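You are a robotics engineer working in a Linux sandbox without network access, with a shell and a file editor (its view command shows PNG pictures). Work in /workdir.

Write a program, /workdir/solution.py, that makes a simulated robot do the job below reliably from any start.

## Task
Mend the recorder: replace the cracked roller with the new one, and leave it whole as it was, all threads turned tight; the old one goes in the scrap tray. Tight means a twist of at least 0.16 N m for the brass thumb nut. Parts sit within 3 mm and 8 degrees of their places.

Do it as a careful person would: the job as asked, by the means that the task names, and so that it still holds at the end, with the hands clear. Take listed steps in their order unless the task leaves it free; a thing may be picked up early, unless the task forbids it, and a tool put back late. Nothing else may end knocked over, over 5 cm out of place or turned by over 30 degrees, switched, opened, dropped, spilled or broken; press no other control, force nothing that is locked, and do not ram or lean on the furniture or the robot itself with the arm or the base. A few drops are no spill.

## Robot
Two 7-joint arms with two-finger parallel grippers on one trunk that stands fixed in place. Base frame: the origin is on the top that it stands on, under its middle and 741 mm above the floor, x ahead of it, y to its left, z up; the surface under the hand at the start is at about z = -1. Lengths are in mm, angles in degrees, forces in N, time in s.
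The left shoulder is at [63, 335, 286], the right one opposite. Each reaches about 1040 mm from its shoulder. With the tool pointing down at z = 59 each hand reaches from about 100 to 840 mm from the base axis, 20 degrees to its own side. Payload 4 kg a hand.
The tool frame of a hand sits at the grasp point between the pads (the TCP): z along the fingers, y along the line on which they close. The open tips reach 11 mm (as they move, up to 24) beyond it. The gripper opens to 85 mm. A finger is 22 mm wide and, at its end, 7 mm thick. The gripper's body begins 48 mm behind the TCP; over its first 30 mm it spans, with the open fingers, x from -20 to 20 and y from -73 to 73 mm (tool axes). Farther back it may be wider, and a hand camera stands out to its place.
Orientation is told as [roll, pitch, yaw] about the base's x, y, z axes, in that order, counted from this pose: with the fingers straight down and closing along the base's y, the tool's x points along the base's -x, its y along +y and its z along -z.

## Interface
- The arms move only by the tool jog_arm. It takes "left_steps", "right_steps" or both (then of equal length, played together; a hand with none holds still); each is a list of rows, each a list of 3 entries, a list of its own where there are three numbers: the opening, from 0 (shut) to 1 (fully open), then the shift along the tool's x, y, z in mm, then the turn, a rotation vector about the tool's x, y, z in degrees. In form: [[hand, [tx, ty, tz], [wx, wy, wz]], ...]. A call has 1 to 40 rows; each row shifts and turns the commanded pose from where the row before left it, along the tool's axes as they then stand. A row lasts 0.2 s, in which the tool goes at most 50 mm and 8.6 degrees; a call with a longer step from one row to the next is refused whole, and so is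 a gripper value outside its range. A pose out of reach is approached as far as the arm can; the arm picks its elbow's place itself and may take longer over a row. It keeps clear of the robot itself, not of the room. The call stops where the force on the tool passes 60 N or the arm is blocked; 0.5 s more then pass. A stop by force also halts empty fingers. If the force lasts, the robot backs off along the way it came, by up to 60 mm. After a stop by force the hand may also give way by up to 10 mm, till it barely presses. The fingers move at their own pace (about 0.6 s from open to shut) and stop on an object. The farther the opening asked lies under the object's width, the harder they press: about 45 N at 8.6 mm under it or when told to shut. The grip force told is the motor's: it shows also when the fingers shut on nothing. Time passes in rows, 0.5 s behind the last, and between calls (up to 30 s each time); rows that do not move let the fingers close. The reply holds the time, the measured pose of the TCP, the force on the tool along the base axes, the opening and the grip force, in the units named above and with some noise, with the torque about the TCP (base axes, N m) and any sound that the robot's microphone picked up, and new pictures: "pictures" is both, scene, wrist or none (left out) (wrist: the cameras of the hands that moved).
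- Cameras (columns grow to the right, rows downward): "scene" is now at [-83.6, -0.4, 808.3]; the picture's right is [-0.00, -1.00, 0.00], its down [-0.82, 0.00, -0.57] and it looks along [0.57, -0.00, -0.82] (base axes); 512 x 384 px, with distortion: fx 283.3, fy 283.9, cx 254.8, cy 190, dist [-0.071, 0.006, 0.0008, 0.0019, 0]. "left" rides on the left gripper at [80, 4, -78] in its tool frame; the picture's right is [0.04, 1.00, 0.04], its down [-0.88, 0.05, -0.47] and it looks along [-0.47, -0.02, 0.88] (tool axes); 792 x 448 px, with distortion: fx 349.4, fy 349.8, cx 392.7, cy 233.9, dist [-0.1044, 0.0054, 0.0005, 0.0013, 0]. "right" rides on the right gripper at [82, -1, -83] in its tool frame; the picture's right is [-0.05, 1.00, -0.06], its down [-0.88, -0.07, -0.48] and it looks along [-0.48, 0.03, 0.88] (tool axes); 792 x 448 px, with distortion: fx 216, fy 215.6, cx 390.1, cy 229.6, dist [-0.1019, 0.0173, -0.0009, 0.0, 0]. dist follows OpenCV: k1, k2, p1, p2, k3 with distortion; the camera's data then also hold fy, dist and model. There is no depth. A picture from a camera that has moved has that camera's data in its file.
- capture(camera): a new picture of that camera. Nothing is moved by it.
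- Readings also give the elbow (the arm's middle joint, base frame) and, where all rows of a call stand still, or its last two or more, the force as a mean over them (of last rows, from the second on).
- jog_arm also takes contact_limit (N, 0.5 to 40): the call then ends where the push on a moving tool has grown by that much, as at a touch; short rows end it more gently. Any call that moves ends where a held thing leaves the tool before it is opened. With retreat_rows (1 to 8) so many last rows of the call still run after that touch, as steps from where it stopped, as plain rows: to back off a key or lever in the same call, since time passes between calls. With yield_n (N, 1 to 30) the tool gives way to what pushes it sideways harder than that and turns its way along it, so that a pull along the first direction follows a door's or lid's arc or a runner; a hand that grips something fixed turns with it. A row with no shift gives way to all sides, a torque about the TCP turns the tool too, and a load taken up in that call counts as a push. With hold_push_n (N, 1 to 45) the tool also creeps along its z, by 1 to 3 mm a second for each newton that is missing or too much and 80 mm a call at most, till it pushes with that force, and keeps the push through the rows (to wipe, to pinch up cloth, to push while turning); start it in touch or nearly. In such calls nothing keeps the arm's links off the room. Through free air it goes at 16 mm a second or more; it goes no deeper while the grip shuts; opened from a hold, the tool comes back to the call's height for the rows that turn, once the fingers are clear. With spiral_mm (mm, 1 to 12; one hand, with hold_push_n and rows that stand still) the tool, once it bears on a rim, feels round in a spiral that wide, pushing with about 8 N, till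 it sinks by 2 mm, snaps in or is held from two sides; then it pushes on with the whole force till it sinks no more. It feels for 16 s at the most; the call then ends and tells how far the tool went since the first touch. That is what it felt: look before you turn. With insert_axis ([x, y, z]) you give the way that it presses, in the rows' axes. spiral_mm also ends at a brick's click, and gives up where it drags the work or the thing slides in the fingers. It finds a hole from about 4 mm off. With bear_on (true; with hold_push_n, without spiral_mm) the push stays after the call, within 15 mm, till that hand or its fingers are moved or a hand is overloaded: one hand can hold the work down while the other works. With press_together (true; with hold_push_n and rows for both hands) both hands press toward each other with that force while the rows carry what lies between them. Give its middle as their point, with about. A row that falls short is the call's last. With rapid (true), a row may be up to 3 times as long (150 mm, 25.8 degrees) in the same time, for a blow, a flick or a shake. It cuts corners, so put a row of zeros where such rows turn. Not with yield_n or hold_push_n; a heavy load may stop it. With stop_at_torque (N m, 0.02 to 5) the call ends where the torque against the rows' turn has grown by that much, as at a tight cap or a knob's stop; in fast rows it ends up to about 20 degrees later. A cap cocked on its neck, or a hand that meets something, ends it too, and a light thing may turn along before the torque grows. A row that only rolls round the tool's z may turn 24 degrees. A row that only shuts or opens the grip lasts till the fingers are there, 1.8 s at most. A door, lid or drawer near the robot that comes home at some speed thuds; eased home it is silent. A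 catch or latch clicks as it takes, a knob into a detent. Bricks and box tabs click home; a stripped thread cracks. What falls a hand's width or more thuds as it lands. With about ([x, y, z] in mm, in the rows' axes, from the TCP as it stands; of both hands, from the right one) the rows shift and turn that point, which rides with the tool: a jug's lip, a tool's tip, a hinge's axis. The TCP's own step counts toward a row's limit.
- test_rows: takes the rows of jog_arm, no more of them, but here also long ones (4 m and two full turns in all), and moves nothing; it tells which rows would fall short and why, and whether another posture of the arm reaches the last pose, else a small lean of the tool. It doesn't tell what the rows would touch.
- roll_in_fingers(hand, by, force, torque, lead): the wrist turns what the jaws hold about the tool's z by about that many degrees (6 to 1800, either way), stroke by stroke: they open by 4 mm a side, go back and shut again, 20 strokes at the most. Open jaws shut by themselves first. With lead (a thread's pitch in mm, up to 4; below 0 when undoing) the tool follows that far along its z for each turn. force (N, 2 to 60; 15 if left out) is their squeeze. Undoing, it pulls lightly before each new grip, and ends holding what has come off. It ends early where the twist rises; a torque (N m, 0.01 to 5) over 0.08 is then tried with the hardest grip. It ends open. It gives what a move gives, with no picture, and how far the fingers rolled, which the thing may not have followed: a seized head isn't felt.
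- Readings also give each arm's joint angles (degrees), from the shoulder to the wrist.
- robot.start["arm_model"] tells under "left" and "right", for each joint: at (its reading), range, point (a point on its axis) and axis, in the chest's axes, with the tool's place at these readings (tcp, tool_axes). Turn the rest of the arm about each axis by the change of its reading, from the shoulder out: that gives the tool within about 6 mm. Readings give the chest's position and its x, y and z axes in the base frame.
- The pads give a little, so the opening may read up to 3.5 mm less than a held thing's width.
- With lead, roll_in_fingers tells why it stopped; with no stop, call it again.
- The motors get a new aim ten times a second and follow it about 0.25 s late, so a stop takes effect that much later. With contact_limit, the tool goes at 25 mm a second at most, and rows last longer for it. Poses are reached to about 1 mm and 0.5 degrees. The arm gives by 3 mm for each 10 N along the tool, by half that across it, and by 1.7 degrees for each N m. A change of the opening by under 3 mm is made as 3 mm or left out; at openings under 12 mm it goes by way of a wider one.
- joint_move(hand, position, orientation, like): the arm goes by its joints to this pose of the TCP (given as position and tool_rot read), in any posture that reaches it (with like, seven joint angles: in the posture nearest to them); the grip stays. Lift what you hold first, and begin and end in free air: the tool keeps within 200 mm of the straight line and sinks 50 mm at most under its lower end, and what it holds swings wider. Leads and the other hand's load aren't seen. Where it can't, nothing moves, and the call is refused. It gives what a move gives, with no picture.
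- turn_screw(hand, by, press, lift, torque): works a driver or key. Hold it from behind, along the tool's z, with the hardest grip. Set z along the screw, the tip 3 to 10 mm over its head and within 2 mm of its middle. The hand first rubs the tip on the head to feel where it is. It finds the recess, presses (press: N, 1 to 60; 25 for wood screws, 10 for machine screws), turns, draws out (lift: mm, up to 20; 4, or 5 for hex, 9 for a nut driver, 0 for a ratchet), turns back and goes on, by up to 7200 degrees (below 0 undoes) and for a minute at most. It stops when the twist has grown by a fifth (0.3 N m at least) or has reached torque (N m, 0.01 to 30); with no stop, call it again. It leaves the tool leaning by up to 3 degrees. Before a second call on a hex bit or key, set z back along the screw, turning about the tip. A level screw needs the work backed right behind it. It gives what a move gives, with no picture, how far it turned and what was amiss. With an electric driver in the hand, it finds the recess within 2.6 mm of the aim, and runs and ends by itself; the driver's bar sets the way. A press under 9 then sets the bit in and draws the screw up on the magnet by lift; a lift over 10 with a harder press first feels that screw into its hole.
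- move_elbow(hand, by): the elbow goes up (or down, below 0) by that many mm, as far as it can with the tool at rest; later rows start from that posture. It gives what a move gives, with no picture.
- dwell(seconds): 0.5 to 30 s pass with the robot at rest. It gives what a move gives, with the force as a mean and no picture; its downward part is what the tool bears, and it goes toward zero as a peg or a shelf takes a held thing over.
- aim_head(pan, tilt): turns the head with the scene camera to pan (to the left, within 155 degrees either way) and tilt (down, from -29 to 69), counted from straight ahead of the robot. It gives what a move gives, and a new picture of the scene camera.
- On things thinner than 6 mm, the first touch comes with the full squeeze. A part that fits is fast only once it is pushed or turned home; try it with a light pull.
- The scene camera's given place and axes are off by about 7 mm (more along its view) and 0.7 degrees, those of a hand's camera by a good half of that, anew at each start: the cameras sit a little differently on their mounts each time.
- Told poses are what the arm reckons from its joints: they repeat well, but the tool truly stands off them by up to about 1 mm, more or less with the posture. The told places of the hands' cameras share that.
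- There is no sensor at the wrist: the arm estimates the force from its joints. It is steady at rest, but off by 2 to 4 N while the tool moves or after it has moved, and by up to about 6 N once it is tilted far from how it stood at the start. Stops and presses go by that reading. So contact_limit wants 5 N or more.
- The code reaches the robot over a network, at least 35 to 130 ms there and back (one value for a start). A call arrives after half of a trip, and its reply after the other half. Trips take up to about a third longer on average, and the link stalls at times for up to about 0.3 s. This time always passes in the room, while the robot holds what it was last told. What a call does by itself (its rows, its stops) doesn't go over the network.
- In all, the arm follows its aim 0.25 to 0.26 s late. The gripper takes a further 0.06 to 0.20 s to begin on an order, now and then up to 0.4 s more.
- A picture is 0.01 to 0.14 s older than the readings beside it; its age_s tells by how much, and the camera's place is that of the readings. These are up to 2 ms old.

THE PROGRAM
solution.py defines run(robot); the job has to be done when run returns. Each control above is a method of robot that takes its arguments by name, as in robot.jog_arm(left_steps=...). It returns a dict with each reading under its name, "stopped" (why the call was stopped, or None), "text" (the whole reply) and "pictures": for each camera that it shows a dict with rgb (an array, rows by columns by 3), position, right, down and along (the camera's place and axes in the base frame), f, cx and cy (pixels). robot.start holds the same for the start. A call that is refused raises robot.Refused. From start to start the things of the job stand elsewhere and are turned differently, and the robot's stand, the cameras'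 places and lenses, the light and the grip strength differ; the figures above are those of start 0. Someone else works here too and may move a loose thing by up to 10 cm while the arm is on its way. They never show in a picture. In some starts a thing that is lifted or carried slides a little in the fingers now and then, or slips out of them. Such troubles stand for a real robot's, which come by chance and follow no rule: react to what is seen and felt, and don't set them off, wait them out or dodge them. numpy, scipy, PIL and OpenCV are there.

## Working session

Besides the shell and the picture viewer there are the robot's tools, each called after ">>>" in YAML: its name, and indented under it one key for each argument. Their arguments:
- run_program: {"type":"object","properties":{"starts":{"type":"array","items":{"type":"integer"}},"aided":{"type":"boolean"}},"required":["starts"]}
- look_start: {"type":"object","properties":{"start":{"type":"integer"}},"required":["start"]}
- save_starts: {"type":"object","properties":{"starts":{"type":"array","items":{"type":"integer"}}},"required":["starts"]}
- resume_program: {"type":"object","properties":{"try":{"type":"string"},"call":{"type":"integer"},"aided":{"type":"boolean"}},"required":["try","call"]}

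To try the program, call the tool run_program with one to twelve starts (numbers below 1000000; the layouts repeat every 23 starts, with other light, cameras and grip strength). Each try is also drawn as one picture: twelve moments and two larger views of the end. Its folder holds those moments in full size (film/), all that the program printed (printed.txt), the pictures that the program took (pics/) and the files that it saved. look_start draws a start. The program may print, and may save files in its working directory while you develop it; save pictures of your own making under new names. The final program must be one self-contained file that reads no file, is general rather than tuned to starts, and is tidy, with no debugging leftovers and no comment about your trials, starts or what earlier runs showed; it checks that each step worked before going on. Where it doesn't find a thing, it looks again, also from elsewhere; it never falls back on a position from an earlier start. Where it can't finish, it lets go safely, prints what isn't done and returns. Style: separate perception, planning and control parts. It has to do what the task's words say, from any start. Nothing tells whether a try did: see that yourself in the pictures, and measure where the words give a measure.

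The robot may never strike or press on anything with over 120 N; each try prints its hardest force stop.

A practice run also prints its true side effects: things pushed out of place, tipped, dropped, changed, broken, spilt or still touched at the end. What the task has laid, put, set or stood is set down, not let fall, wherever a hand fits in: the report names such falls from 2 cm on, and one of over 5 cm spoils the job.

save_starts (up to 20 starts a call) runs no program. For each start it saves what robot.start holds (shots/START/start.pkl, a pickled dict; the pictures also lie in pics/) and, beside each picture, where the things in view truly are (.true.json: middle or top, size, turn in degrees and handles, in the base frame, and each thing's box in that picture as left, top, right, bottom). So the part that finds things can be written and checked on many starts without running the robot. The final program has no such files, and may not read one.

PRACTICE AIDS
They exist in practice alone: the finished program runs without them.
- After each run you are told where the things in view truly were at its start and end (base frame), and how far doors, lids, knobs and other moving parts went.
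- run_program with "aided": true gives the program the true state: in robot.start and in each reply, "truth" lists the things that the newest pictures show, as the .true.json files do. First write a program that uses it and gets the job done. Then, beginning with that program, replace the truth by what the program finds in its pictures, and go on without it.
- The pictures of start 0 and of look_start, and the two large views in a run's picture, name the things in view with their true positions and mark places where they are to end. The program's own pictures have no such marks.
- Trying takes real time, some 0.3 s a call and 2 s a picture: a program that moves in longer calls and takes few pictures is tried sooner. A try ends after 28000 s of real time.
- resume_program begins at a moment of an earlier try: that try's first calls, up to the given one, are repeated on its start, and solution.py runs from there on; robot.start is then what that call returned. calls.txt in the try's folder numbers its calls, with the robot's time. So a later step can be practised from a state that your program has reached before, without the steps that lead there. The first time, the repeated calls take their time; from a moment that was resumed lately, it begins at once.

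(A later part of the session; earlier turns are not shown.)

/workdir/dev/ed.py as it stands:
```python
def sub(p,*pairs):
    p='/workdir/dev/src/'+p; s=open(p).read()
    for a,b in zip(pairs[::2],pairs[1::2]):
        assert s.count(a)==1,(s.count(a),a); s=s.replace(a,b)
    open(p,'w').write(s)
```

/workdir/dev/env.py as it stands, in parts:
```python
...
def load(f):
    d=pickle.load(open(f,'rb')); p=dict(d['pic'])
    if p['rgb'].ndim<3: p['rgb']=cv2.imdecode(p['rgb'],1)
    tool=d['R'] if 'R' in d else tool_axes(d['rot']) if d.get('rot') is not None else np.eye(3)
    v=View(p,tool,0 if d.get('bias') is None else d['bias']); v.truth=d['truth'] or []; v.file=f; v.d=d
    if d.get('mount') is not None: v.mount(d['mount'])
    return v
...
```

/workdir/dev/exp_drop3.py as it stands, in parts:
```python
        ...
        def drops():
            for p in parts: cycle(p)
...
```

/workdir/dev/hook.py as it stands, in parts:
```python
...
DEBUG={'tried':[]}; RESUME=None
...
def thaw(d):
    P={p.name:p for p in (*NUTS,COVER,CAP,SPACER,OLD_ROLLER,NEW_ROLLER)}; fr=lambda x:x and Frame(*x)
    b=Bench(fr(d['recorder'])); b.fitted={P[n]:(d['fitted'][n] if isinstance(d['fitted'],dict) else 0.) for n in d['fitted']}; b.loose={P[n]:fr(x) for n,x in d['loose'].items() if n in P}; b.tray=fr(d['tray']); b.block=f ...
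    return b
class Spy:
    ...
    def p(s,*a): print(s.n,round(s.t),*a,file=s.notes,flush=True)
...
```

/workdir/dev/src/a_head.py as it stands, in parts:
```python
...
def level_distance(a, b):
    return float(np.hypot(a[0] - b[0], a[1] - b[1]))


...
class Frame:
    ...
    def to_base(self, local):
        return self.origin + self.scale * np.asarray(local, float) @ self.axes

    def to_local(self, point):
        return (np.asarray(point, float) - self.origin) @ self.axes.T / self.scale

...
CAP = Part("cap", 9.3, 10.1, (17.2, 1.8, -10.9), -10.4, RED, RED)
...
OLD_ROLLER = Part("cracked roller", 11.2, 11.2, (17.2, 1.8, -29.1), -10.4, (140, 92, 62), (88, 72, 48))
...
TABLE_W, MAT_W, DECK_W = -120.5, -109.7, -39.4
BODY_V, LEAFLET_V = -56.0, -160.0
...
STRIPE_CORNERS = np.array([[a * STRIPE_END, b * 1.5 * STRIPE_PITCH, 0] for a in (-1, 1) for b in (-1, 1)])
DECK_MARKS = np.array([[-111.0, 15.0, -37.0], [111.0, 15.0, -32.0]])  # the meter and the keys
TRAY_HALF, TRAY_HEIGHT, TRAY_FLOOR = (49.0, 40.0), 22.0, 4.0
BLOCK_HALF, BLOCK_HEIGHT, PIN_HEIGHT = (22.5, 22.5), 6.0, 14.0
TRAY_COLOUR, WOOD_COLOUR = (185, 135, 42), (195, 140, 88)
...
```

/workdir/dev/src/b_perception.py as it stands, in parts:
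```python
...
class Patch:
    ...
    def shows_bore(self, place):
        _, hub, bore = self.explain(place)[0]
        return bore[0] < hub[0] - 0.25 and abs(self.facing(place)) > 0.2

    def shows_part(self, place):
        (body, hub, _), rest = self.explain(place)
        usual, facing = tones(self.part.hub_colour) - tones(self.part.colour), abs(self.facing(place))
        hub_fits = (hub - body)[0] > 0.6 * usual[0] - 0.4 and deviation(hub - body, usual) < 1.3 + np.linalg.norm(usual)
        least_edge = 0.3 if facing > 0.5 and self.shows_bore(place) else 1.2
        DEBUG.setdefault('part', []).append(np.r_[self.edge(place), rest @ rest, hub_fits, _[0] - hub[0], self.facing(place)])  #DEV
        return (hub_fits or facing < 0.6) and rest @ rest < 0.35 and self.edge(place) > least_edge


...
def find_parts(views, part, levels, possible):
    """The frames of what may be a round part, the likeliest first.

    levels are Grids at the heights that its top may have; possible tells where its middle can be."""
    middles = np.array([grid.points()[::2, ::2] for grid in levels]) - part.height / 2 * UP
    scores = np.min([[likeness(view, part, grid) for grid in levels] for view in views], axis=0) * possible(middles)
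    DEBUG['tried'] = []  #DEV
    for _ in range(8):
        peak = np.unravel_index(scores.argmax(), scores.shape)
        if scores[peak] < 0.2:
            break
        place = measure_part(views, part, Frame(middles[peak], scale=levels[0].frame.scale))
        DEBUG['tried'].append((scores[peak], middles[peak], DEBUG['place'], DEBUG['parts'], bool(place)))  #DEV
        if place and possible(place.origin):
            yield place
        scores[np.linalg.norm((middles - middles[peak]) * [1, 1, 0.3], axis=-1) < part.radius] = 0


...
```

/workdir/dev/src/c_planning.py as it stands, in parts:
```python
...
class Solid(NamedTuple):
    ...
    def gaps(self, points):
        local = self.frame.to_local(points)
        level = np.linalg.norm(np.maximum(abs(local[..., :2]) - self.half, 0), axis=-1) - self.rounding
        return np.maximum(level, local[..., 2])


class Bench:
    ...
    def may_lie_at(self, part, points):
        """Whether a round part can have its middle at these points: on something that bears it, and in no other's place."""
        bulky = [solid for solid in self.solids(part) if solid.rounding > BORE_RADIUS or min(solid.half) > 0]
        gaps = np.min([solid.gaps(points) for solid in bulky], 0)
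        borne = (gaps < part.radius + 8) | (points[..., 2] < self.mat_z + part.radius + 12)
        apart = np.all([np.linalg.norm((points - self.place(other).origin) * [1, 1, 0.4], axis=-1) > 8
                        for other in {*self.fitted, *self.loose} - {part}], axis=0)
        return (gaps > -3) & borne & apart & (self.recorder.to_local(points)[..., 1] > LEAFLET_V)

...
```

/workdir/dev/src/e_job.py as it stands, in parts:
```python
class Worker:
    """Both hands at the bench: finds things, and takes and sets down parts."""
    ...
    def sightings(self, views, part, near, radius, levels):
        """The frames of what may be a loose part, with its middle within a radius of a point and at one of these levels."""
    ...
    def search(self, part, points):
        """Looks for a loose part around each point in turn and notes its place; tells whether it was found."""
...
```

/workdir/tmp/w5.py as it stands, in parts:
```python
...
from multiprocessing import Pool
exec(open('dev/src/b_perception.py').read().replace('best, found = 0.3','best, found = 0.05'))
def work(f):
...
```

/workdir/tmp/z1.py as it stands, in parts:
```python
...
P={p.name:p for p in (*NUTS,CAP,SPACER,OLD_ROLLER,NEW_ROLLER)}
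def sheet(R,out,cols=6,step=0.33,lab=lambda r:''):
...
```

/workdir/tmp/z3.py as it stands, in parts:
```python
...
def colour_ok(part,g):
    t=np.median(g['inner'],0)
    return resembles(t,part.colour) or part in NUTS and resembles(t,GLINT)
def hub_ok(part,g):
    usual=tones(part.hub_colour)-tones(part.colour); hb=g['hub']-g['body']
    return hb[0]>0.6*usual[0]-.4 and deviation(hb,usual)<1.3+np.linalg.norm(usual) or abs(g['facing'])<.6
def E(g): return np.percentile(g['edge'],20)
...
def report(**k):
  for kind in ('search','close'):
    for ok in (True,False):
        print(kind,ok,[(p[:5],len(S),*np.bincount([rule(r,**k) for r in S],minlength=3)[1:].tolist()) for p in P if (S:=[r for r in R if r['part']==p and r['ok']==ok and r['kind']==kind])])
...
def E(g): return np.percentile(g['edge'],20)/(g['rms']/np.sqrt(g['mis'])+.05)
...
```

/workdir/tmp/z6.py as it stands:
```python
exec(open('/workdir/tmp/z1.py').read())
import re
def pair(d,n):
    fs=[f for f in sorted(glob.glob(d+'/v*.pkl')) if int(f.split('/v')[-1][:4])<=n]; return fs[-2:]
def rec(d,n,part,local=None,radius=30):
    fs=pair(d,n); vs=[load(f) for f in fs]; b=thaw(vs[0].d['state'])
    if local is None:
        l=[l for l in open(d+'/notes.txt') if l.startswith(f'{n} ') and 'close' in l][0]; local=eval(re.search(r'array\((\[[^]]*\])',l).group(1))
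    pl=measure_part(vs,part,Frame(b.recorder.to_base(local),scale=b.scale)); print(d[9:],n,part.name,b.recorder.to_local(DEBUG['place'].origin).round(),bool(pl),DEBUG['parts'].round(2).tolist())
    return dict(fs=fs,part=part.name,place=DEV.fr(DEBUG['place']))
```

```bash
cd /workdir && cp -r dev/src dev/src_v3 && python - <<'E'
exec(open('dev/ed.py').read())
sub('c_planning.py','''        level = np.linalg.norm(np.maximum(abs(local[..., :2]) - self.half, 0), axis=-1) - self.rounding
        return np.maximum(level, local[..., 2])''','''        beyond = abs(local[..., :2]) - self.half
        level = np.linalg.norm(np.maximum(beyond, 0), axis=-1) + np.minimum(beyond.max(-1), 0)
        return np.maximum(level - self.rounding, local[..., 2])''')
E
cat tmp/z1.py; cat tmp/z4.py; cat dev/env.py; cat dev/drops.sh; for d in runs/041_*; do echo $d; cat $d/drops.txt | cut -c1-220; echo; done | head -150
```

```text
exec(open('/workdir/dev/env.py').read())
P={p.name:p for p in (*NUTS,CAP,SPACER,OLD_ROLLER,NEW_ROLLER)}
def sheet(R,out,cols=6,step=0.33,lab=lambda r:''):
    ims=[]
    for k,r in enumerate(R):
        vs=[load(f) for f in r['fs']]; pl=Frame(*r['place'])
        im=np.hstack([show(v,P[r['part']],pl,half=20,step=step) for v in vs])
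        cv2.putText(im,f"{k} {r['part'][:5]} {round(pl.tilt)} "+lab(r),(2,11),0,.38,(0,255,255),1)
        ims.append(cv2.copyMakeBorder(im,2,2,3,3,cv2.BORDER_CONSTANT))
    while len(ims)%cols: ims.append(0*ims[0])
    cv2.imwrite(out,np.vstack([np.hstack(ims[i:i+cols]) for i in range(0,len(ims),cols)]))
# re-run the close-view perception on recorded pairs
exec(open('/workdir/tmp/z3.py').read())
from multiprocessing import Pool
def work(r):
    vs=[load(f) for f in r['fs']]; w=Worker.__new__(Worker); w.bench=b=thaw(vs[0].d['state']); part=P[r['part']]
    if part is LEFT_NUT: part=min(NUTS,key=lambda n:level_distance(b.place(n).origin,r['T']) if n in b.loose or n in b.fitted else 0)
    g=r['T']+np.random.default_rng(1).uniform(-3,3,3); t=time.time()
    pl=next(w.sightings(vs,part,g,30,g[2]+np.array([-6,0,6])),None)
    return r['fs'][0][5:23],r['part'][:5],r['local'].round(),r['tilt'],pl and round(pl.tilt),pl and (pl.origin-r['T']).round(1),time.time()-t
if __name__=='__main__':
    S=[r for r in R if r['kind']=='close' and 'T' in r]
    with Pool(2) as p: O=p.map(work,S,4)
    pickle.dump(O,open('tmp/z4.pkl','wb'))
import os,glob,pickle,sys,time
os.chdir('/workdir'); sys.path.insert(0,'/workdir/dev')
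DEBUG={}
for _f in sorted(glob.glob('/workdir/dev/src/*.py')): exec(compile(open(_f).read(),_f,'exec'))
from mont import mont
exec(open('/workdir/dev/hook.py').read())
np.set_printoptions(precision=2,suppress=True,linewidth=200)
def load(f):
    d=pickle.load(open(f,'rb')); p=dict(d['pic'])
    if p['rgb'].ndim<3: p['rgb']=cv2.imdecode(p['rgb'],1)
    tool=d['R'] if 'R' in d else tool_axes(d['rot']) if d.get('rot') is not None else np.eye(3)
    v=View(p,tool,0 if d.get('bias') is None else d['bias']); v.truth=d['truth'] or []; v.file=f; v.d=d
    if d.get('mount') is not None: v.mount(d['mount'])
    return v
def true(v,name): return [t for t in v.truth if t['name']==name]
def crop(v,c,half=24,step=0.25,yaw=90):
    return np.ascontiguousarray(v.sample(Grid(Frame(c,yaw),half,half,step).points())[:,:,::-1].clip(0,255).astype(np.uint8))
TN={LEFT_NUT:'brass thumb nut',CAP:'roller cap',SPACER:'roller spacer',OLD_ROLLER:'cracked roller',NEW_ROLLER:'new roller'}
def show(v,part,*places,half=20,step=0.16):
    g=Grid(Frame.along(places[0].origin,v.position-places[0].origin,places[0].scale),half,half,step)
    im=np.ascontiguousarray(v.sample(g.points())[:,:,::-1].clip(0,255).astype(np.uint8)); rng=np.linalg.norm(v.position-places[0].origin)/places[0].scale
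    for pl,col in zip(places,((0,255,0),(255,0,255),(255,255,0))):
        fr=np.copysign(part.height/2,pl.axes[2]@g.frame.axes[2])
        for r,l in ((part.radius,fr),(part.radius,-fr),(BORE_RADIUS,fr)):
            q=g.frame.to_local(pl.to_base(r*CIRCLE+l*UP)); q=q[:,:2]/(1-q[:,2:]/rng)/step+g.half
            for p in q[::1 if l==fr and r>4 else 2]: cv2.circle(im,tuple(int(x) for x in p.round()),1 if step<.2 else 0,col,-1)
    return im
#!/bin/bash
for d in "$@"; do echo -n ${d##*/}; sed -E 's/ is nowhere to be seen/-NOWHERE/; s/  +/ /g; s/\[ /[/g; s/(t0\/0 )+/./g; s/it is not where it was/moved/g; s/ngers cannot get at it/noroom/g; s/did not get hold of it/nohold/g; s/(SB[0-9]+: ([a-z]+) [^SL]*)(SB[0-9]+: \2 [^SL]*){3,}/\1 ... /' $d/drops.txt | cut -c1-230; echo; done
runs/041_start1

 207 left nut t0/0 @ [131 -28 -33] 0 d 23 t0/0 t0/0 t0/0 HELD [ 0.8 -0.  -0.4] 0 
 288 right nut t0/0 @ [ 153  -78 -103] 180 d 37 t0/180 t0/180 t0/180 SB379: did not get hold of it t0/180 t0/180 HELD [-0.1  0.5 -0.7] 180 
 539 spacer t0/0 @ [ 92  -9 -35] 0 d 39 t0/0 t0/0 t0/0 HELD [0.2 0.5 0.4] 0 
 649 cap t0/0 @ [119 -10 -30] 88 d 36 FALSEPOS 690 t87/88 t87/88 t0/0 HELD [-0.5  0.4  0. ] 0 
 739 cracked roller t0/0 @ [ 85 -13 -33] 0 d 37 t0/0 t0/0 t0/0 HELD [ 0.5  0.1 -0.3] 0 
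 828 new roller t0/0 @ [-15  27 -33] 0 d 23 t0/0 t0/0 t0/0 HELD [-0.2  0.4  0.1] 0 
 919 spacer t0/0 @ [ 180  -19 -105] 180 d 72 t0/180 t0/180 HELD [-0.   0.2 -0.1] 180 
 983 cap t0/0 @ [ 84 -24 -34] 0 d 37 t0/0 t0/0 t0/0 HELD [-0.3 -0.4  0.2] 0 
 1066 cracked roller t0/0 @ [ 78 -12 -33] 0 d 30 t0/0 t0/0 SB1117: did not get hold of it t0/0 t0/0 t0/0 HELD [0.3 0.5 0.1] 0 
 1184 new roller t0/0 @ [ 211    0 -104] 0 d 96 t0/0 t0/0 t0/0 HELD [-0.1 -0.5 -0.2] 1 
 1268 cover t0/0 @ [53 10 -9] 10 d 27 t-2/10 t-2/10 t0/0 HELD [-0.9  0.3  0.4] 0 
 1350 cover t0/0 @ [ 92   8 -10] 11 d 42 t6/11 t6/11 t0/0 HELD [-0.1 -0.2  0.2] 0 
 1431 cover t0/0 @ [273 139 -96] 168 d 141 LOST 1518 er is nowhere to be seen 

runs/041_start11

 227 left nut t0/0 @ [124   4 -26] 0 d 50 t0/0 t0/0 t0/0 HELD [-0.5 -1.2 -0.7] 0 
 310 right nut t0/0 @ [ 9 -8  6] 0 d 34 t0/0 t0/0 t0/0 HELD [-0.2 -1.3 -0.3] 0 t0/0 
 517 spacer t0/0 @ [115 -28 -35] 0 d 24 t0/0 t0/0 t0/0 HELD [-0.2 -1.  -0.1] 0 
 614 cap t0/0 @ [-28 -21 -30] 85 d 31 t84/85 t101/85 t180/180 t86/85 SB708: ngers cannot get at it t92/85 t90/85 SB729: ngers cannot get at it t95/85 t96/85 t180/180 t89/90 SB800: ngers cannot get at it t94/90 t92/90 t0/
 873 cracked roller t0/0 @ [ 65 -26 -33] 0 d 44 t0/0 t0/0 t0/0 HELD [ 0.9  0.4 -0.6] 0 
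 961 new roller t0/0 @ [-161   10 -104] 0 d 30 t0/0 t0/0 t0/15 t0/15 HELD [-1.  -1.2 -2.6] 16 
 1061 spacer t0/0 @ [ 220  -30 -106] 180 d 102 t0/180 t0/180 HELD [ 0.9 -0.7 -0.3] 180 
 1123 cap t0/0 @ [-98 -18 -34] 180 d 28 t180/180 t180/180 t87/85 t0/0 HELD [-0.7 -1.5  0.3] 0 
 1233 cracked roller t0/0 @ [ 49 -15 -33] 180 d 23 t0/180 t0/180 t0/180 HELD [ 1.6  0.7 -0.5] 180 
 1325 new roller t0/0 @ [-15  34 -33] 180 d 56 t0/180 t0/180 t0/180 HELD [ 1.7 -0.6  0.5] 180 
 1418 cover t0/0 @ [280 135 -98] 167 d 153 LOST 1509 er is nowhere to be seen 

runs/041_start12

 219 left nut t0/0 @ [167 -12 -99] 90 d 31 t85/90 t85/90 t0/0 HELD [ 0.4  0.5 -0.3] 0 
 306 right nut t0/0 @ [ 37 -67 -21] 0 d 56 t0/0 t0/0 t0/0 HELD [-0.5  0.5  0.4] 0 
 505 spacer t0/0 SB526: did not get hold of it t0/0 t0/0 t0/0 @ [ 179   -9 -106] 0 d 90 t0/0 t0/0 SB622: ngers cannot get at it t0/0 t0/0 t0/0 t0/0 t0/0 HELD [-0.3 -0.7  0. ] 0 
 734 cap t0/0 @ [131 -27 -34] 180 d 19 t180/180 t180/180 t89/90 t0/0 t0/0 HELD [-0.4 -0.1  0.5] 0 
 851 cracked roller t0/0 @ [ 36  -5 -33] 0 d 29 t0/0 t0/0 t0/0 HELD [ 0.1 -0.2 -0.2] 0 
 936 new roller t0/0 @ [-182   -6 -101] 18 d 80 t0/18 t0/18 t0/0 HELD [-0.9 -0.1 -0.1] 0 
 1022 spacer t0/0 @ [ 148  -87 -106] 0 d 24 t0/0 t0/0 t0/0 HELD [ 0.3 -0.4  0.3] 0 
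 1129 cap t0/0 @ [133 -24 -34] 0 d 27 t0/0 t0/0 t0/0 HELD [-0.3 -0.4 -0.4] 0 
 1213 cracked roller t0/0 @ [ 34 -12 -33] 180 d 14 t0/180 t0/180 t0/180 HELD [-0.7 -0.1 -0. ] 180 
 1303 new roller t0/0 @ [ 17   1 -28] 0 d 29 t0/0 HELD [-0.4  0.4 -0.3] 1 
 1380 cover t0/0 @ [136  20 -20] 0 d 35 t1/0 t-1/0 t0/0 HELD [ 0.1  0.8 -0.1] 0 
 1469 cover t0/0 @ [286 -33 -89] 180 d 183 LOST 1564 er is nowhere to be seen 

runs/041_start13

 212 left nut t0/0 @ [108 -22 -33] 0 d 34 t0/0 t0/0 t0/0 HELD [-0.1  0.4 -0.2] 0 
 295 right nut t0/0 @ [106 -19 -33] 180 d 57 t0/180 t0/180 t0/180 HELD [0.4 1.  0.3] 180 SB484: it sticks t0/0 
 511 spacer t0/0 @ [ 60 -23 -35] 0 d 28 t0/0 t0/0 t0/0 HELD [0.1 1.1 0.4] 0 
 634 cap t0/0 @ [134 -10 -34] 0 d 52 t0/0 t0/0 t0/0 HELD [-0.2 -0.1 -0.1] 0 
 718 cracked roller t0/0 @ [ 188 -113 -104] 0 d 18 t0/0 t0/0 HELD [ 0.9  0.4 -0.2] 0 
 779 new roller t0/0 @ [-194   46 -104] 0 d 22 t0/0 t0/0 HELD [-1.1 -0.5 -0.3] 0 
 841 spacer t0/0 @ [  -6   70 -106] 180 d 114 t0/180 t0/180 t0/180 HELD [ 0.1  0.8 -0.4] 180 
 925 cap t0/0 @ [ 230   -6 -100] 88 d 46 t92/88 t93/88 t180/180 t82/90 t0/0 HELD [-0.5  1.1  0.5] 0 
 1051 cracked roller t0/0 @ [ 60  21 -28] 90 d 41 LOST 1146 er is nowhere to be seen 
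 1148 new roller t0/0 @ [-75 -24 -33] 0 d 37 t0/0 t0/0 t0/0 HELD [0.6 0.1 0. ] 0 
 1250 cover t0/0 @ [  88  149 -101] 180 d 125 LOST 1346 er is nowhere to be seen 

runs/041_start18

 202 left nut t0/0 @ [118 -28 -33] 0 d 15 t0/0 t0/0 t0/0 HELD [ 0.9 -1.  -0.4] 0 
 287 right nut t0/0 @ [ 58 -34 -28] 90 d 35 t84/90 t84/90 SB357: ngers cannot get at it t84/90 t83/90 SB425: ngers cannot get at it t83/90 t86/90 SB470: ngers cannot get at it t74/90 t85/90 SB604: ngers cannot get at it 
 876 spacer t0/0 @ [ 172  -57 -106] 0 d 21 t0/0 t0/0 HELD [ 0.9  0.3 -0.6] 0 
 940 cap t0/0 @ [ 392  -16 -111] 90 d 282 FALSEPOS 982 FALSEPOS 991 FALSEPOS 1000 FALSEPOS 1009 FALSEPOS 1031 FALSEPOS 1040 FALSEPOS 1049 FALSEPOS 1058 FALSEPOS 1067 FALSEPOS 1076 t88/90 t92/90 t86/90 t180/180 t86/90 t18
 1256 cracked roller t0/0 @ [ 218  -33 -104] 0 d 26 t0/0 t0/0 HELD [ 0.5 -0.6 -0.5] 0 
 1316 new roller t0/0 t0/0 @ [ 194 -100  -94] 0 d 20 t0/0 t0/0 t0/0 HELD [ 0.3 -0.  -0.8] 0 
 1424 spacer t0/0 @ [ 186  -42 -106] 180 d 69 t0/180 t0/180 HELD [-0.6  0.2 -0.2] 180 
 1487 cap t0/0 @ [123 -13 -34] 0 d 45 t0/0 t0/0 t0/0 HELD [ 0.3  0.1 -1.3] 0 
 1564 cracked roller t0/0 @ [ 182  -27 -104] 0 d 21 t0/0 t0/0 HELD [-0.8  0.4 -0.5] 0 
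 1625 new roller t0/0 @ [128 -59 -33] 0 d 46 t0/0 t0/0 t0/0 HELD [-0.2  0.  -0.4] 0 
 1728 cover t0/0 @ [228  18 -89] 0 d 34 t0/0 t0/0 HELD [-0.3  0.2 -0.4] 0 
 1784 cover t0/0 @ [197  24 -54] 35 d 9 LOST 2088 er is nowhere to be seen 

runs/041_start2

 221 left nut t0/0 @ [129 -26 -33] 0 d 33 t0/0 t0/0 t0/0 HELD [ 0.6  0.  -0.2] 0 
 302 right nut t0/0 @ [-38  -6   6] 0 d 37 t0/0 t0/0 t0/0 HELD [-0.3  0.6 -0.5] 0 
 502 spacer t0/0 @ [ 186    6 -106] 180 d 48 t0/180 t0/180 SB549: ngers cannot get at it t0/180 t0/180 SB570: ngers cannot get at it t0/180 t0/180 SB591: ngers cannot get at it t0/180 t0/180 SB612: ngers cannot get at it
 677 cap SB703: it is not where it was t0/0 t0/0 t0/0 @ [ 166  -36 -105] 0 d 33 t0/0 t0/0 HELD [-1.2 -0.4 -0.4] 0 
 804 cracked roller t0/0 @ [220 -76 -98] 90 d 31 LOST 895 er is nowhere to be seen 
 897 new roller t0/0 t0/0 @ [-172  -47 -104] 0 d 30 t0/0 t0/0 HELD [-0.2  0.1  0.1] 0 
 985 cap t0/0 @ [105 -19 -35] 0 d 35 t0/0 t0/0 t0/0 HELD [ 0.1 -0.1  0.1] 0 
 1074 new roller t0/0 @ [-212  -86 -104] 180 d 44 t0/180 t0/180 HELD [-0.2  0.3 -0.3] 180 
 1143 cover t0/0 @ [ -2   7 -10] 46 d 62 SB1198: did not get hold of it SB1377: not where it should be LOST 1377 s not where it should be 

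runs/041_start3

 215 left nut t0/0 @ [128 -27 -33] 0 d 35 t0/0 t0/0 t0/0 HELD [ 1.8  0.8 -0.5] 0 
 298 right nut t0/0 @ [102 -62 -20] 0 d 39 t0/0 t0/0 t0/0 HELD [-1.2  0.5 -0. ] 0 
 493 spacer t0/0 @ [128 -18 -35] 0 d 28 t0/0 t0/0 t0/0 HELD [-0.1  0.8 -0.5] 0 
 592 cap t0/0 @ [ 43  -8 -34] 0 d 28 t0/0 t0/0 t0/0 HELD [-0.5  1.3  0.3] 0 
 672 cracked roller t0/0 @ [ 183   -5 -104] 180 d 29 t0/180 t0/180 SB716: ngers cannot get at it t0/180 t0/180 SB735: ngers cannot get at it t0/180 t0/180 SB754: ngers cannot get at it t0/180 t0/180 SB774: ngers cannot g
 835 new roller t0/0 t0/0 @ [-23 -13 -21] 0 d 25 t0/0 t0/0 t0/0 HELD [-0.3  1.4 -0.5] 0 
 943 spacer t0/0 @ [114 -17 -35] 0 d 35 t0/0 t0/0 t0/0 HELD [-0.   1.5  0. ] 0 
 1037 cap t0/0 @ [ 75 -20 -30] 90 d 42 FALSEPOS 1075 t86/90 t86/90 t0/0 HELD [-1.3  0.9  0.7] 0 
 1125 new roller t0/0 @ [ 225   -9 -104] 180 d 35 t0/180 t0/180 HELD [-0.8  0.9 -0.3] 180 
 1185 cover t0/0 @ [217  21 -90] 0 d 45 t0/0 t0/0 HELD [ 0.8 -0.3  0.2] 0 
 1243 cover t0/0 @ [258 100 -90] 180 d 171 LOST 1339 er is nowhere to be seen 

runs/041_start5

 249 left nut t0/0 @ [153 -49 -99] 90 d 40 t86/90 t85/90 SB303: ngers cannot get at it t87/90 t85/90 SB348: ngers cannot get at it t87/90 t85/90 SB385: ngers cannot get at it t85/90 t85/90 SB418: ngers cannot get at it t
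 529 right nut t0/0 @ [ 12 -48 -33] 180 d 31 t0/180 t0/180 t0/180 HELD [-0.3 -0.3  0.5] 180 
 722 spacer t0/0 @ [137 -54 -36] 0 d 20 t0/0 t0/0 t0/0 HELD [-0.1 -0.2  0.4] 0 
 825 cap t0/0 @ [129  -4 -30] 90 d 59 FALSEPOS 866 t88/90 t89/90 SB887: it sticks t91/88 t92/88 t180/180 t89/88 t0/0 HELD [-0.3  0.  -0.1] 0 
 1009 cracked roller t0/0 @ [ 176  -39 -104] 0 d 20 FALSEPOS 1047 FALSEPOS 1052 FALSEPOS 1072 FALSEPOS 1077 FALSEPOS 1089 FALSEPOS 1094 FALSEPOS 1099 FALSEPOS 1104 FALSEPOS 1126 FALSEPOS 1131 LOST 1153 er is nowhere to b
 1155 new roller t0/0 @ [ 18   2 -29] 0 d 36 t0/0 HELD [ 0.3 -0.5  0.1] 0 
 1229 spacer t0/0 @ [ 81 -26 -36] 0 d 52 t0/0 t0/0 t0/0 HELD [-0.5  0.2  0.9] 0 
 1308 cap t0/0 @ [ 156  -82 -105] 180 d 49 FALSEPOS 1349 FALSEPOS 1354 FALSEPOS 1359 t180/180 t180/180 SB1385: ngers cannot get at it t180/180 t180/180 SB1408: ngers cannot get at it t180/180 t180/180 SB1428: ngers canno
 1509 new roller t0/0 @ [-395  177 -852] 90 d 560 LOST 1597 er is nowhere to be seen 
 1599 cover t0/0 @ [ 448  313 -843] 0 d 377 LOST 1684 er is nowhere to be seen 

runs/041_start6

 220 left nut t0/0 @ [ 188  -50 -103] 0 d 43 t0/0 t0/0 HELD [ 0.2 -0.3 -0.2] 0 
 279 right nut t0/0 @ [ 94 -58 -20] 0 d 34 t0/0 t0/0 t0/0 HELD [-0.9 -0.1 -0.2] 0 
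 479 spacer t0/0 @ [ 214  -84 -106] 180 d 67 t0/180 t0/180 t0/180 HELD [ 0.2 -0.3  0.3] 180 
 558 cap t0/0 @ [-66 -21 -34] 0 d 37 t0/0 t0/0 t0/0 HELD [ 0.1 -0.3 -0.3] 0 
 645 cracked roller t0/0 @ [ 69  -7 -33] 0 d 48 t0/0 t0/0 t0/0 HELD [ 0.2  0.1 -0.5] 0 
 737 new roller t0/0 @ [ -2  39 -33] 0 d 34 t0/0 t0/0 t0/0 HELD [ 0.3 -0.2 -0.2] 0 
 821 spacer t0/180 @ [ 33  -3 -35] 180 d 18 t0/180 t0/180 t0/180 HELD [ 0.3  0.6 -0.1] 180 
 939 cap t0/0 @ [ -2   0 -34] 0 d 20 t0/0 t0/0 t0/0 HELD [-1.  -0.5  0. ] 0 
 1033 cracked roller t0/0 @ [ 268  -44 -104] 0 d 50 t0/0 t0/0 HELD [ 0.4 -0.1  0.4] 0 
 1094 new roller t0/0 @ [ -1 -13 -33] 0 d 15 t0/0 t0/0 t0/0 HELD [-0.3  0.   0.1] 0 
 1189 cover t0/0 @ [213  27 -90] 0 d 42 t0/0 t0/0 HELD [ 0.6 -0.2  0.1] 0 
 1249 cover t0/0 @ [69  1 -8] 7 d 31 t1/7 t1/7 t0/0 HELD [ 0.7 -0.1  0.3] 0 
 1337 cover t0/0 @ [107  14 -14] 8 d 24 t7/8 t7/8 t0/0 HELD [ 0.7  0.5 -0.8] 0 
 1416 cover t0/0 @ [ 96   6 -11] 10 d 40 t6/10 t6/10 t0/0 HELD [1.1 0.  0.1] 0 
 1499 cover t0/0 @ [132  20 -19] 0 d 34 t-0/0 t-1/0 t0/0 HELD [ 0.5  0.4 -0.4] 0 

runs/041_start8

 264 left nut t0/0 @ [ 208   10 -103] 0 d 96 t0/0 t0/0 HELD [ 0.2  0.2 -0.1] 0 
 323 right nut t0/0 @ [ 198  -54 -103] 0 d 30 t0/180 t0/180 HELD [-0.2  0.1 -0.7] 180 
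 491 spacer t0/0 @ [ 250 -100 -105] 0 d 37 t0/0 t0/0 HELD [-0.3  0.3 -0.3] 0 
 554 cap t0/0 @ [129 -59 -34] 0 d 31 t0/0 t0/0 t0/0 HELD [ 0.1  0.2 -0.7] 0 
 634 cracked roller t0/0 @ [ 48 -23 -34] 180 d 4 t0/180 t0/180 t0/180 HELD [ 0.7  0.2 -0.3] 180 
 718 new roller t0/0 @ [-10  27 -34] 180 d 11 t0/180 t0/180 t0/180 HELD [-0.1  0.  -0.6] 180 
 813 spacer t0/0 @ [ 179  -51 -105] 180 d 75 t0/180 t0/180 HELD [ 0.5 -0.1 -0.2] 180 
 871 cap t0/0 @ [ 177  -87 -104] 0 d 30 t0/0 t0/0 HELD [-0.9  0.4 -0.3] 0 
 927 cracked roller t0/180 @ [ 71 -15 -34] 0 d 25 t0/0 FALSEPOS 969 SB969: it is not where it was t0/0 FALSEPOS 993 SB993: it is not where it was t0/0 t0/0 t0/0 HELD [ 0.3  0.2 -1. ] 0 
 1069 new roller t0/180 @ [ 216  -13 -103] 0 d 24 t0/0 t0/0 HELD [0.5 1.  0.1] 0 
 1132 cover t0/0 @ [275  -3 -89] 180 d 183 LOST 1223 er is nowhere to be seen 
```

```bash
cd /workdir && cat > tmp/z7.py <<'E'
exec(open('/workdir/tmp/z6.py').read())
from multiprocessing import Pool
def job(a):
    d,n=a
    l=[l for l in open(d+'/notes.txt') if l.startswith(f'{n} ') and 'close' in l][0]
    part=[p for k,p in P.items() if f'close {k} ' in l][0]
    local=eval(re.search(r'array\((\[[^]]*\])',l).group(1))
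    vs=[load(f) for f in pair(d,n)]; w=Worker.__new__(Worker); w.bench=b=thaw(vs[0].d['state']); g=b.recorder.to_base(local)
    pl=next(w.sightings(vs,part,g,30,g[2]+np.array([-6,0,6])),None)
    return d[9:],n,part.name,local,pl and b.recorder.to_local(pl.origin).round()
if __name__=='__main__':
    J=[(d,int(n)) for d in sorted(glob.glob('runs/041_*')) for n in re.findall(r'FALSEPOS (\d+)',open(d+'/drops.txt').read())]
    with Pool(2) as p:
        for o in p.map(job,J): print(*o)
E
python tmp/z7.py; grep -n -A12 '^10[5-9][0-9] .*SETBACK' runs/041_start13/notes.txt | cut -c1-200 | head -40;  grep -n -A12 '^8[0-4][0-9] .*SETBACK' runs/041_start2/notes.txt | cut -c1-200 | head -30
```

```text
start1 690 cap [86.0, 8.0, -37.0] [118. -13. -31.]
start18 735 right nut [59.0, -31.0, -41.0] None
start18 982 cap [87.0, 23.0, -36.0] None
start18 991 cap [87.0, 10.0, -38.0] None
start18 1000 cap [87.0, 23.0, -36.0] [ 87.  23. -29.]
start18 1009 cap [87.0, 23.0, -34.0] None
start18 1031 cap [86.0, 23.0, -35.0] [ 87.  23. -26.]
start18 1040 cap [87.0, 23.0, -35.0] None
start18 1049 cap [86.0, 23.0, -35.0] None
start18 1058 cap [86.0, 10.0, -38.0] None
start18 1067 cap [87.0, 11.0, -37.0] None
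start18 1076 cap [87.0, 23.0, -36.0] None
start3 1075 cap [87.0, 22.0, -37.0] None
start5 866 cap [87.0, 18.0, -35.0] None
start5 1047 cracked roller [193.0, -24.0, -106.0] [ 193.  -24. -106.]
start5 1052 cracked roller [193.0, -24.0, -107.0] [ 193.  -24. -107.]
start5 1072 cracked roller [193.0, -24.0, -106.0] [ 193.  -24. -106.]
start5 1077 cracked roller [193.0, -24.0, -107.0] [ 193.  -24. -107.]
start5 1089 cracked roller [193.0, -24.0, -106.0] [ 193.  -24. -106.]
start5 1094 cracked roller [193.0, -24.0, -106.0] [ 193.  -24. -106.]
start5 1099 cracked roller [192.0, -24.0, -106.0] [ 192.  -24. -106.]
start5 1104 cracked roller [193.0, -24.0, -107.0] [ 193.  -24. -107.]
start5 1126 cracked roller [193.0, -24.0, -106.0] [ 193.  -24. -106.]
start5 1131 cracked roller [193.0, -24.0, -106.0] [ 193.  -24. -106.]
start5 1349 cap [87.0, 10.0, -38.0] None
start5 1354 cap [87.0, 11.0, -36.0] None
start5 1359 cap [87.0, 23.0, -35.0] None
start8 969 cracked roller [87.0, 13.0, -37.0] None
start8 993 cracked roller [88.0, 13.0, -37.0] None
155:1073 1731 SETBACK Slip('it slipped out of the fingers') persist>step
156-1083 1746 search cracked roller None ('true', array([ 60.,  21., -28.]), 90) 1
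157-1090 1766 felt cracked roller False -9.2 (array([15.91, 43.81,  1.13]), 90)
158-1096 1772 search cracked roller None ('true', array([ 60.,  21., -28.]), 90) 8
159-1101 1784 search cracked roller None ('true', array([ 60.,  21., -28.]), 90) 8
160-1108 1800 search cracked roller None ('true', array([ 60.,  21., -28.]), 90) 8
161-1115 1818 search cracked roller None ('true', array([ 60.,  21., -28.]), 90) 8
162-1120 1829 search cracked roller None ('true', array([ 60.,  21., -28.]), 90) 8
163-1127 1847 search cracked roller None ('true', array([ 60.,  21., -28.]), 90) 8
164-1132 1859 search cracked roller None ('true', array([ 60.,  21., -28.]), 90) 8
165-1139 1876 search cracked roller None ('true', array([ 60.,  21., -28.]), 90) 8
166-1146 1892 search cracked roller None ('true', array([ 60.,  21., -28.]), 90) 8
167-1158 1922 close new roller (array([-198.,  -58., -105.]), 0) ('true', array([ 0.64,  0.72, -1.48]), 0) 1
124:829 1295 SETBACK Slip('it slipped out of the fingers') persist>step
125-840 1309 search cracked roller None ('true', array([220., -76., -98.]), 90) 1
126-847 1330 felt cracked roller False -8.9 (array([-98.52, 203.31, -71.66]), 90)
127-853 1336 search cracked roller None ('true', array([220., -76., -98.]), 90) 8
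128-858 1348 search cracked roller None ('true', array([220., -76., -98.]), 90) 8
129-863 1360 search cracked roller None ('true', array([220., -76., -98.]), 90) 8
130-868 1373 search cracked roller None None 8
131-873 1386 search cracked roller None ('true', array([220., -76., -98.]), 90) 8
132-880 1405 search cracked roller None ('true', array([220., -76., -98.]), 90) 8
133-885 1419 search cracked roller None ('true', array([220., -76., -98.]), 90) 8
134-890 1433 search cracked roller None ('true', array([220., -76., -98.]), 90) 8
135-895 1448 search cracked roller None ('true', array([220., -76., -98.]), 90) 8
136-908 1479 close new roller (array([-218.,  -51., -100.]), 0) ('true', array([ 0.36, -0.24, -1.56]), 0) 1
```

```bash
cd /workdir && cat > tmp/z8.py <<'E'
exec(open('/workdir/tmp/z6.py').read())
R=[rec('runs/041_start5',1047,OLD_ROLLER),rec('runs/041_start5',1094,OLD_ROLLER),rec('runs/041_start5',1047,OLD_ROLLER,[176,-39,-104]),rec('runs/041_start13',1096,OLD_ROLLER,[60,21,-28]),rec('runs/041_start13',1083,OLD_ROLLER,[60,21,-28]),rec('runs/041_start2',840,OLD_ROLLER,[220,-76,-98])]
v=load(R[0]['fs'][0]); b=thaw(v.d['state'])
for t in v.truth:
    l=b.recorder.to_local(t['centre'])
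    if abs(l[0]-193)<60: print(t['name'],l.round(),t['tilt'])
print({p.name:b.recorder.to_local(f.origin).round() for p,f in b.loose.items()})
sheet(R,'tmp/s.png',cols=3,step=0.2)
E
python tmp/z8.py
```

```text
start5 1047 cracked roller [ 193.  -24. -106.] True [[1.63, 0.09, 1.0, -1.73, 0.99], [1.21, 0.12, 1.0, -1.04, 0.88]]
start5 1094 cracked roller [ 193.  -24. -106.] True [[1.58, 0.09, 1.0, -1.74, 0.99], [1.24, 0.15, 1.0, -1.19, 0.89]]
start5 1047 cracked roller [ 175.  -39. -105.] True [[1.16, 0.08, 1.0, -0.95, 0.98], [0.89, 0.08, 1.0, -1.4, 0.88]]
start13 1096 cracked roller [ 62.  21. -26.] True [[1.08, 0.28, 1.0, 0.21, -0.02], [1.28, 0.09, 1.0, 1.02, -0.0]]
start13 1083 cracked roller [ 61.  22. -28.] True [[1.09, 0.19, 1.0, 0.06, -0.0], [1.24, 0.11, 1.0, 0.28, 0.06]]
start2 840 cracked roller [220. -77. -99.] False [[0.83, 0.06, 1.0, 0.32, 0.21], [0.76, 0.05, 1.0, 0.44, 0.25]]
roller spacer [ 221.  -94. -106.] 0
head cover [237.  35. -90.] 0
roller cap [ 180. -111. -105.] 0
brass thumb nut [ 192.  -24. -104.] 180
brass thumb nut [153. -49. -99.] 90
cracked roller [ 176.  -39. -104.] 0Traceback (most recent call last):
  File "/workdir/tmp/z8.py", line 5, in <module>
    l=b.recorder.to_local(t['centre'])
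                          ~^^^^^^^^^^
KeyError: 'centre'
```

View /workdir/tmp/s.png

```text
The path /workdir/tmp/s.png does not exist. Please provide a valid path.
```

```bash
cd /workdir && cat >> tmp/z6.py <<'E'
def srch(d,n,part,T):
    vs=[load(f) for f in pair(d,n)]; w=Worker.__new__(Worker); w.bench=b=thaw(vs[0].d['state'])
    c=np.mean([v.position+v.axes[2]*(b.mat_z-v.position[2])/v.axes[2,2] for v in vs],0)
    out=[b.recorder.to_local(x.origin).round() for x in w.sightings(vs,part,c,160,np.arange(b.level(TABLE_W),b.level(15),6)+part.height/2)]
    print(d[9:],n,'centre',b.recorder.to_local(c).round(),'found',out)
    for s,m,pl,parts,ok in DEBUG['tried']: print('   ',round(s,2),b.recorder.to_local(m).round(),ok,'<<<' if level_distance(b.recorder.to_local(m),T)<12 else '')
E
cat > tmp/z8.py <<'E'
exec(open('/workdir/tmp/z6.py').read())
srch('runs/041_start13',1083,OLD_ROLLER,[60,21,-28]); srch('runs/041_start13',1096,OLD_ROLLER,[60,21,-28]); srch('runs/041_start2',840,OLD_ROLLER,[220,-76,-98])
R=[rec('runs/041_start13',1096,OLD_ROLLER,[60,21,-28]),rec('runs/041_start13',1083,OLD_ROLLER,[60,21,-28]),rec('runs/041_start2',840,OLD_ROLLER,[220,-76,-98])]
sheet(R,'tmp/s.png',cols=3,step=0.2)
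E
python tmp/z8.py
```

```text
start13 1083 centre [  47.  -38. -110.] found [array([ 61.,  22., -27.])]
    1.47 [-89.   9. -36.] False 
    1.27 [ 127. -153.  -42.] False 
    1.26 [-110.   21.  -42.] False 
    1.23 [ 19.  -0. -30.] False 
    1.2 [-98.  18. -30.] False 
    1.15 [166.  63. -78.] False 
    1.14 [-50.  -0. -36.] False 
    1.12 [ 64.  21. -18.] True <<<
start13 1096 centre [  21.  -60. -110.] found []
    1.43 [-125.   35.  -42.] False 
    1.41 [-92.   8. -36.] False 
    1.37 [-113.    8.  -36.] False 
    1.21 [ 124. -148.  -36.] False 
    1.21 [-128. -151.  -42.] False 
    1.16 [166.  59. -78.] False 
    1.11 [ 16.   5. -42.] False 
    1.11 [ 49.  -1. -24.] False 
start2 840 centre [ 218.  -82. -110.] found []
    1.47 [199. -50. -86.] True 
    1.32 [220. -92. -86.] True 
    1.26 [ 79. -95. -23.] False 
    1.11 [286.  37. -69.] False 
    1.1 [184.  31. -69.] False 
    1.09 [ 58.  -2. -34.] False 
    0.93 [214. -83. -86.] False <<<
    0.92 [187.   1. -86.] False 
start13 1096 cracked roller [ 62.  21. -26.] True [[1.08, 0.28, 1.0, 0.21, -0.02], [1.28, 0.09, 1.0, 1.02, -0.0]]
start13 1083 cracked roller [ 61.  22. -28.] True [[1.09, 0.19, 1.0, 0.06, -0.0], [1.24, 0.11, 1.0, 0.28, 0.06]]
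start2 840 cracked roller [220. -77. -99.] False [[0.83, 0.06, 1.0, 0.32, 0.21], [0.76, 0.05, 1.0, 0.44, 0.25]]
```

View /workdir/tmp/s.png

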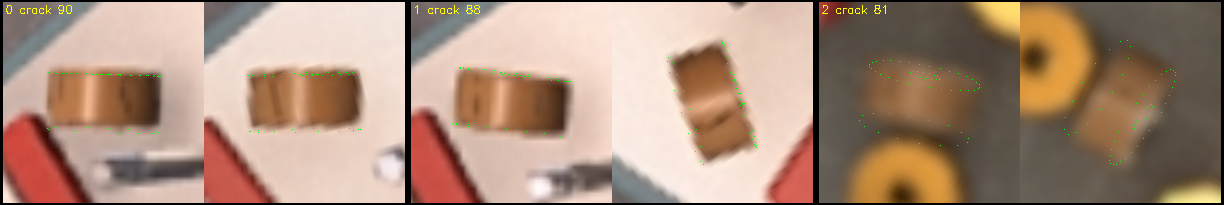

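```bash
cd /workdir && cat > tmp/z9.py <<'E'
exec(open('/workdir/tmp/z3.py').read())
def bore2(g): return abs(g['facing'])>.5 and (g['bore']-g['hub'])[0]<-.25
def rule(r,e2=1.2,k=0):
    part=P[r['part']]; G=r['g']
    if not all(g['whole'] and E(g)>.15 and colour_ok(part,g) for g in G): return 0
    return int(any(hub_ok(part,g) and E(g)>(.3 if bore2(g) else min(1.2,e2+k*g['mis'])) and g['mis']<.35 for g in G))
R=[r for r in R if not(abs(r['local'][0]-87)<7 and abs(r['local'][1]-15)<16 and not r['ok'])]
for kw in (dict(),dict(e2=.8),dict(e2=.5,k=4),dict(e2=.6,k=3),dict(e2=.4,k=6)):
    print(kw); report(**kw)
F=[r for r in R if not r['ok'] and rule(r,e2=.5,k=4) and not rule(r)]
print(Counter((r['kind'],r['part'][:5],*((r['local']/10).round()*10).astype(int).tolist()) for r in F).most_common(40))
E
python tmp/z9.py
```

```text
{}
search True [('left ', 391, 367, 0), ('cap', 154, 140, 0), ('space', 148, 118, 0), ('crack', 144, 135, 0), ('new r', 125, 122, 0)]
search False [('left ', 131, 2, 0), ('cap', 62, 10, 0), ('space', 146, 12, 0), ('crack', 121, 5, 0), ('new r', 132, 1, 0)]
close True [('left ', 312, 299, 0), ('cap', 142, 141, 0), ('space', 105, 95, 0), ('crack', 117, 117, 0), ('new r', 123, 122, 0)]
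close False [('left ', 55, 0, 0), ('space', 240, 0, 0), ('crack', 195, 0, 0), ('new r', 200, 0, 0)]
{'e2': 0.8}
search True [('left ', 391, 368, 0), ('cap', 154, 140, 0), ('space', 148, 120, 0), ('crack', 144, 135, 0), ('new r', 125, 122, 0)]
search False [('left ', 131, 3, 0), ('cap', 62, 16, 0), ('space', 146, 18, 0), ('crack', 121, 6, 0), ('new r', 132, 1, 0)]
close True [('left ', 312, 301, 0), ('cap', 142, 142, 0), ('space', 105, 95, 0), ('crack', 117, 117, 0), ('new r', 123, 122, 0)]
close False [('left ', 55, 0, 0), ('space', 240, 0, 0), ('crack', 195, 0, 0), ('new r', 200, 0, 0)]
{'e2': 0.5, 'k': 4}
search True [('left ', 391, 367, 0), ('cap', 154, 140, 0), ('space', 148, 118, 0), ('crack', 144, 135, 0), ('new r', 125, 122, 0)]
search False [('left ', 131, 2, 0), ('cap', 62, 13, 0), ('space', 146, 24, 0), ('crack', 121, 5, 0), ('new r', 132, 1, 0)]
close True [('left ', 312, 299, 0), ('cap', 142, 142, 0), ('space', 105, 95, 0), ('crack', 117, 117, 0), ('new r', 123, 122, 0)]
close False [('left ', 55, 0, 0), ('space', 240, 1, 0), ('crack', 195, 0, 0), ('new r', 200, 0, 0)]
{'e2': 0.6, 'k': 3}
search True [('left ', 391, 367, 0), ('cap', 154, 140, 0), ('space', 148, 118, 0), ('crack', 144, 135, 0), ('new r', 125, 122, 0)]
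search False [('left ', 131, 2, 0), ('cap', 62, 13, 0), ('space', 146, 18, 0), ('crack', 121, 5, 0), ('new r', 132, 1, 0)]
close True [('left ', 312, 300, 0), ('cap', 142, 142, 0), ('space', 105, 95, 0), ('crack', 117, 117, 0), ('new r', 123, 122, 0)]
close False [('left ', 55, 0, 0), ('space', 240, 0, 0), ('crack', 195, 0, 0), ('new r', 200, 0, 0)]
{'e2': 0.4, 'k': 6}
search True [('left ', 391, 367, 0), ('cap', 154, 140, 0), ('space', 148, 118, 0), ('crack', 144, 135, 0), ('new r', 125, 122, 0)]
search False [('left ', 131, 2, 0), ('cap', 62, 12, 0), ('space', 146, 23, 0), ('crack', 121, 5, 0), ('new r', 132, 1, 0)]
close True [('left ', 312, 299, 0), ('cap', 142, 141, 0), ('space', 105, 95, 0), ('crack', 117, 117, 0), ('new r', 123, 122, 0)]
close False [('left ', 55, 0, 0), ('space', 240, 1, 0), ('crack', 195, 0, 0), ('new r', 200, 0, 0)]
[(('search', 'space', -340, -70, -110), 2), (('search', 'space', 410, -150, -110), 2), (('search', 'space', 70, -90, -20), 2), (('search', 'space', 470, -60, -110), 2), (('search', 'space', -270, 70, -110), 1), (('search', 'cap', 410, -90, -100), 1), (('search', 'space', 310, -110, -120), 1), (('search', 'space', 320, -10, -120), 1), (('search', 'space', 320, 70, -120), 1), (('search', 'cap', 490, -50, -120), 1), (('search', 'cap', 490, -50, -110), 1), (('close', 'space', -240, -150, -110), 1)]
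```

```bash
cd /workdir && python - <<'E'
exec(open('dev/ed.py').read())
sub('b_perception.py','''self.shows_bore(place) else 1.2
''','''self.shows_bore(place) else min(0.6 + 3 * rest @ rest, 1.2)
''','''    for _ in range(8):
        peak''','''    for _ in range(16):
        peak''')
sub('a_head.py','''  # the meter and the keys
''','''  # the meter and the keys
RED_KEY, KEY_HALF = (87.0, 15.0), (6.0, 15.0)
''')
sub('c_planning.py','''        return (gaps > -3) & borne & apart & (self.recorder.to_local(points)[..., 1] > LEAFLET_V)''',
'''        local = self.recorder.to_local(points)[..., :2]
        mistakable = np.all(abs(local - RED_KEY) < KEY_HALF, axis=-1) & (part in (CAP, OLD_ROLLER))
        return (gaps > -3) & borne & apart & ~mistakable & (local[..., 1] > LEAFLET_V)''')
E
python tmp/z7.py | grep -v None; python tmp/z8.py | grep found; ls runs/040_start0 | head -20; ls runs/040_start0/film
```

```text
start1 690 cap [86.0, 8.0, -37.0] [118. -13. -31.]
start18 735 right nut [59.0, -31.0, -41.0] [ 57. -32. -28.]
start5 1047 cracked roller [193.0, -24.0, -106.0] [ 193.  -24. -106.]
start5 1052 cracked roller [193.0, -24.0, -107.0] [ 193.  -24. -107.]
start5 1072 cracked roller [193.0, -24.0, -106.0] [ 193.  -24. -106.]
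start5 1077 cracked roller [193.0, -24.0, -107.0] [ 193.  -24. -107.]
start5 1089 cracked roller [193.0, -24.0, -106.0] [ 193.  -24. -106.]
start5 1094 cracked roller [193.0, -24.0, -106.0] [ 193.  -24. -106.]
start5 1099 cracked roller [192.0, -24.0, -106.0] [ 192.  -24. -106.]
start5 1104 cracked roller [193.0, -24.0, -107.0] [ 193.  -24. -107.]
start5 1126 cracked roller [193.0, -24.0, -106.0] [ 193.  -24. -106.]
start5 1131 cracked roller [193.0, -24.0, -106.0] [ 193.  -24. -106.]
start13 1083 centre [  47.  -38. -110.] found [array([ 61.,  22., -27.])]
start13 1096 centre [  21.  -60. -110.] found []
start2 840 centre [ 218.  -82. -110.] found [array([220., -77., -99.]), array([ 220.,  -77., -100.])]
calls.txt
film
film.png
notes.txt
pics
printed.txt
solution.py
state0054.pkl
state0121.pkl
state0192.pkl
state0259.pkl
state0278.pkl
state0331.pkl
state0354.pkl
state0388.pkl
state0441.pkl
state0469.pkl
state0533.pkl
state0572.pkl
state0859.pkl
00_0s.png
01_49s.png
02_101s.png
03_166s.png
04_271s.png
05_435s.png
06_602s.png
07_785s.png
08_970s.png
09_1195s.png
10_1470s.png
11_1779s.png
```

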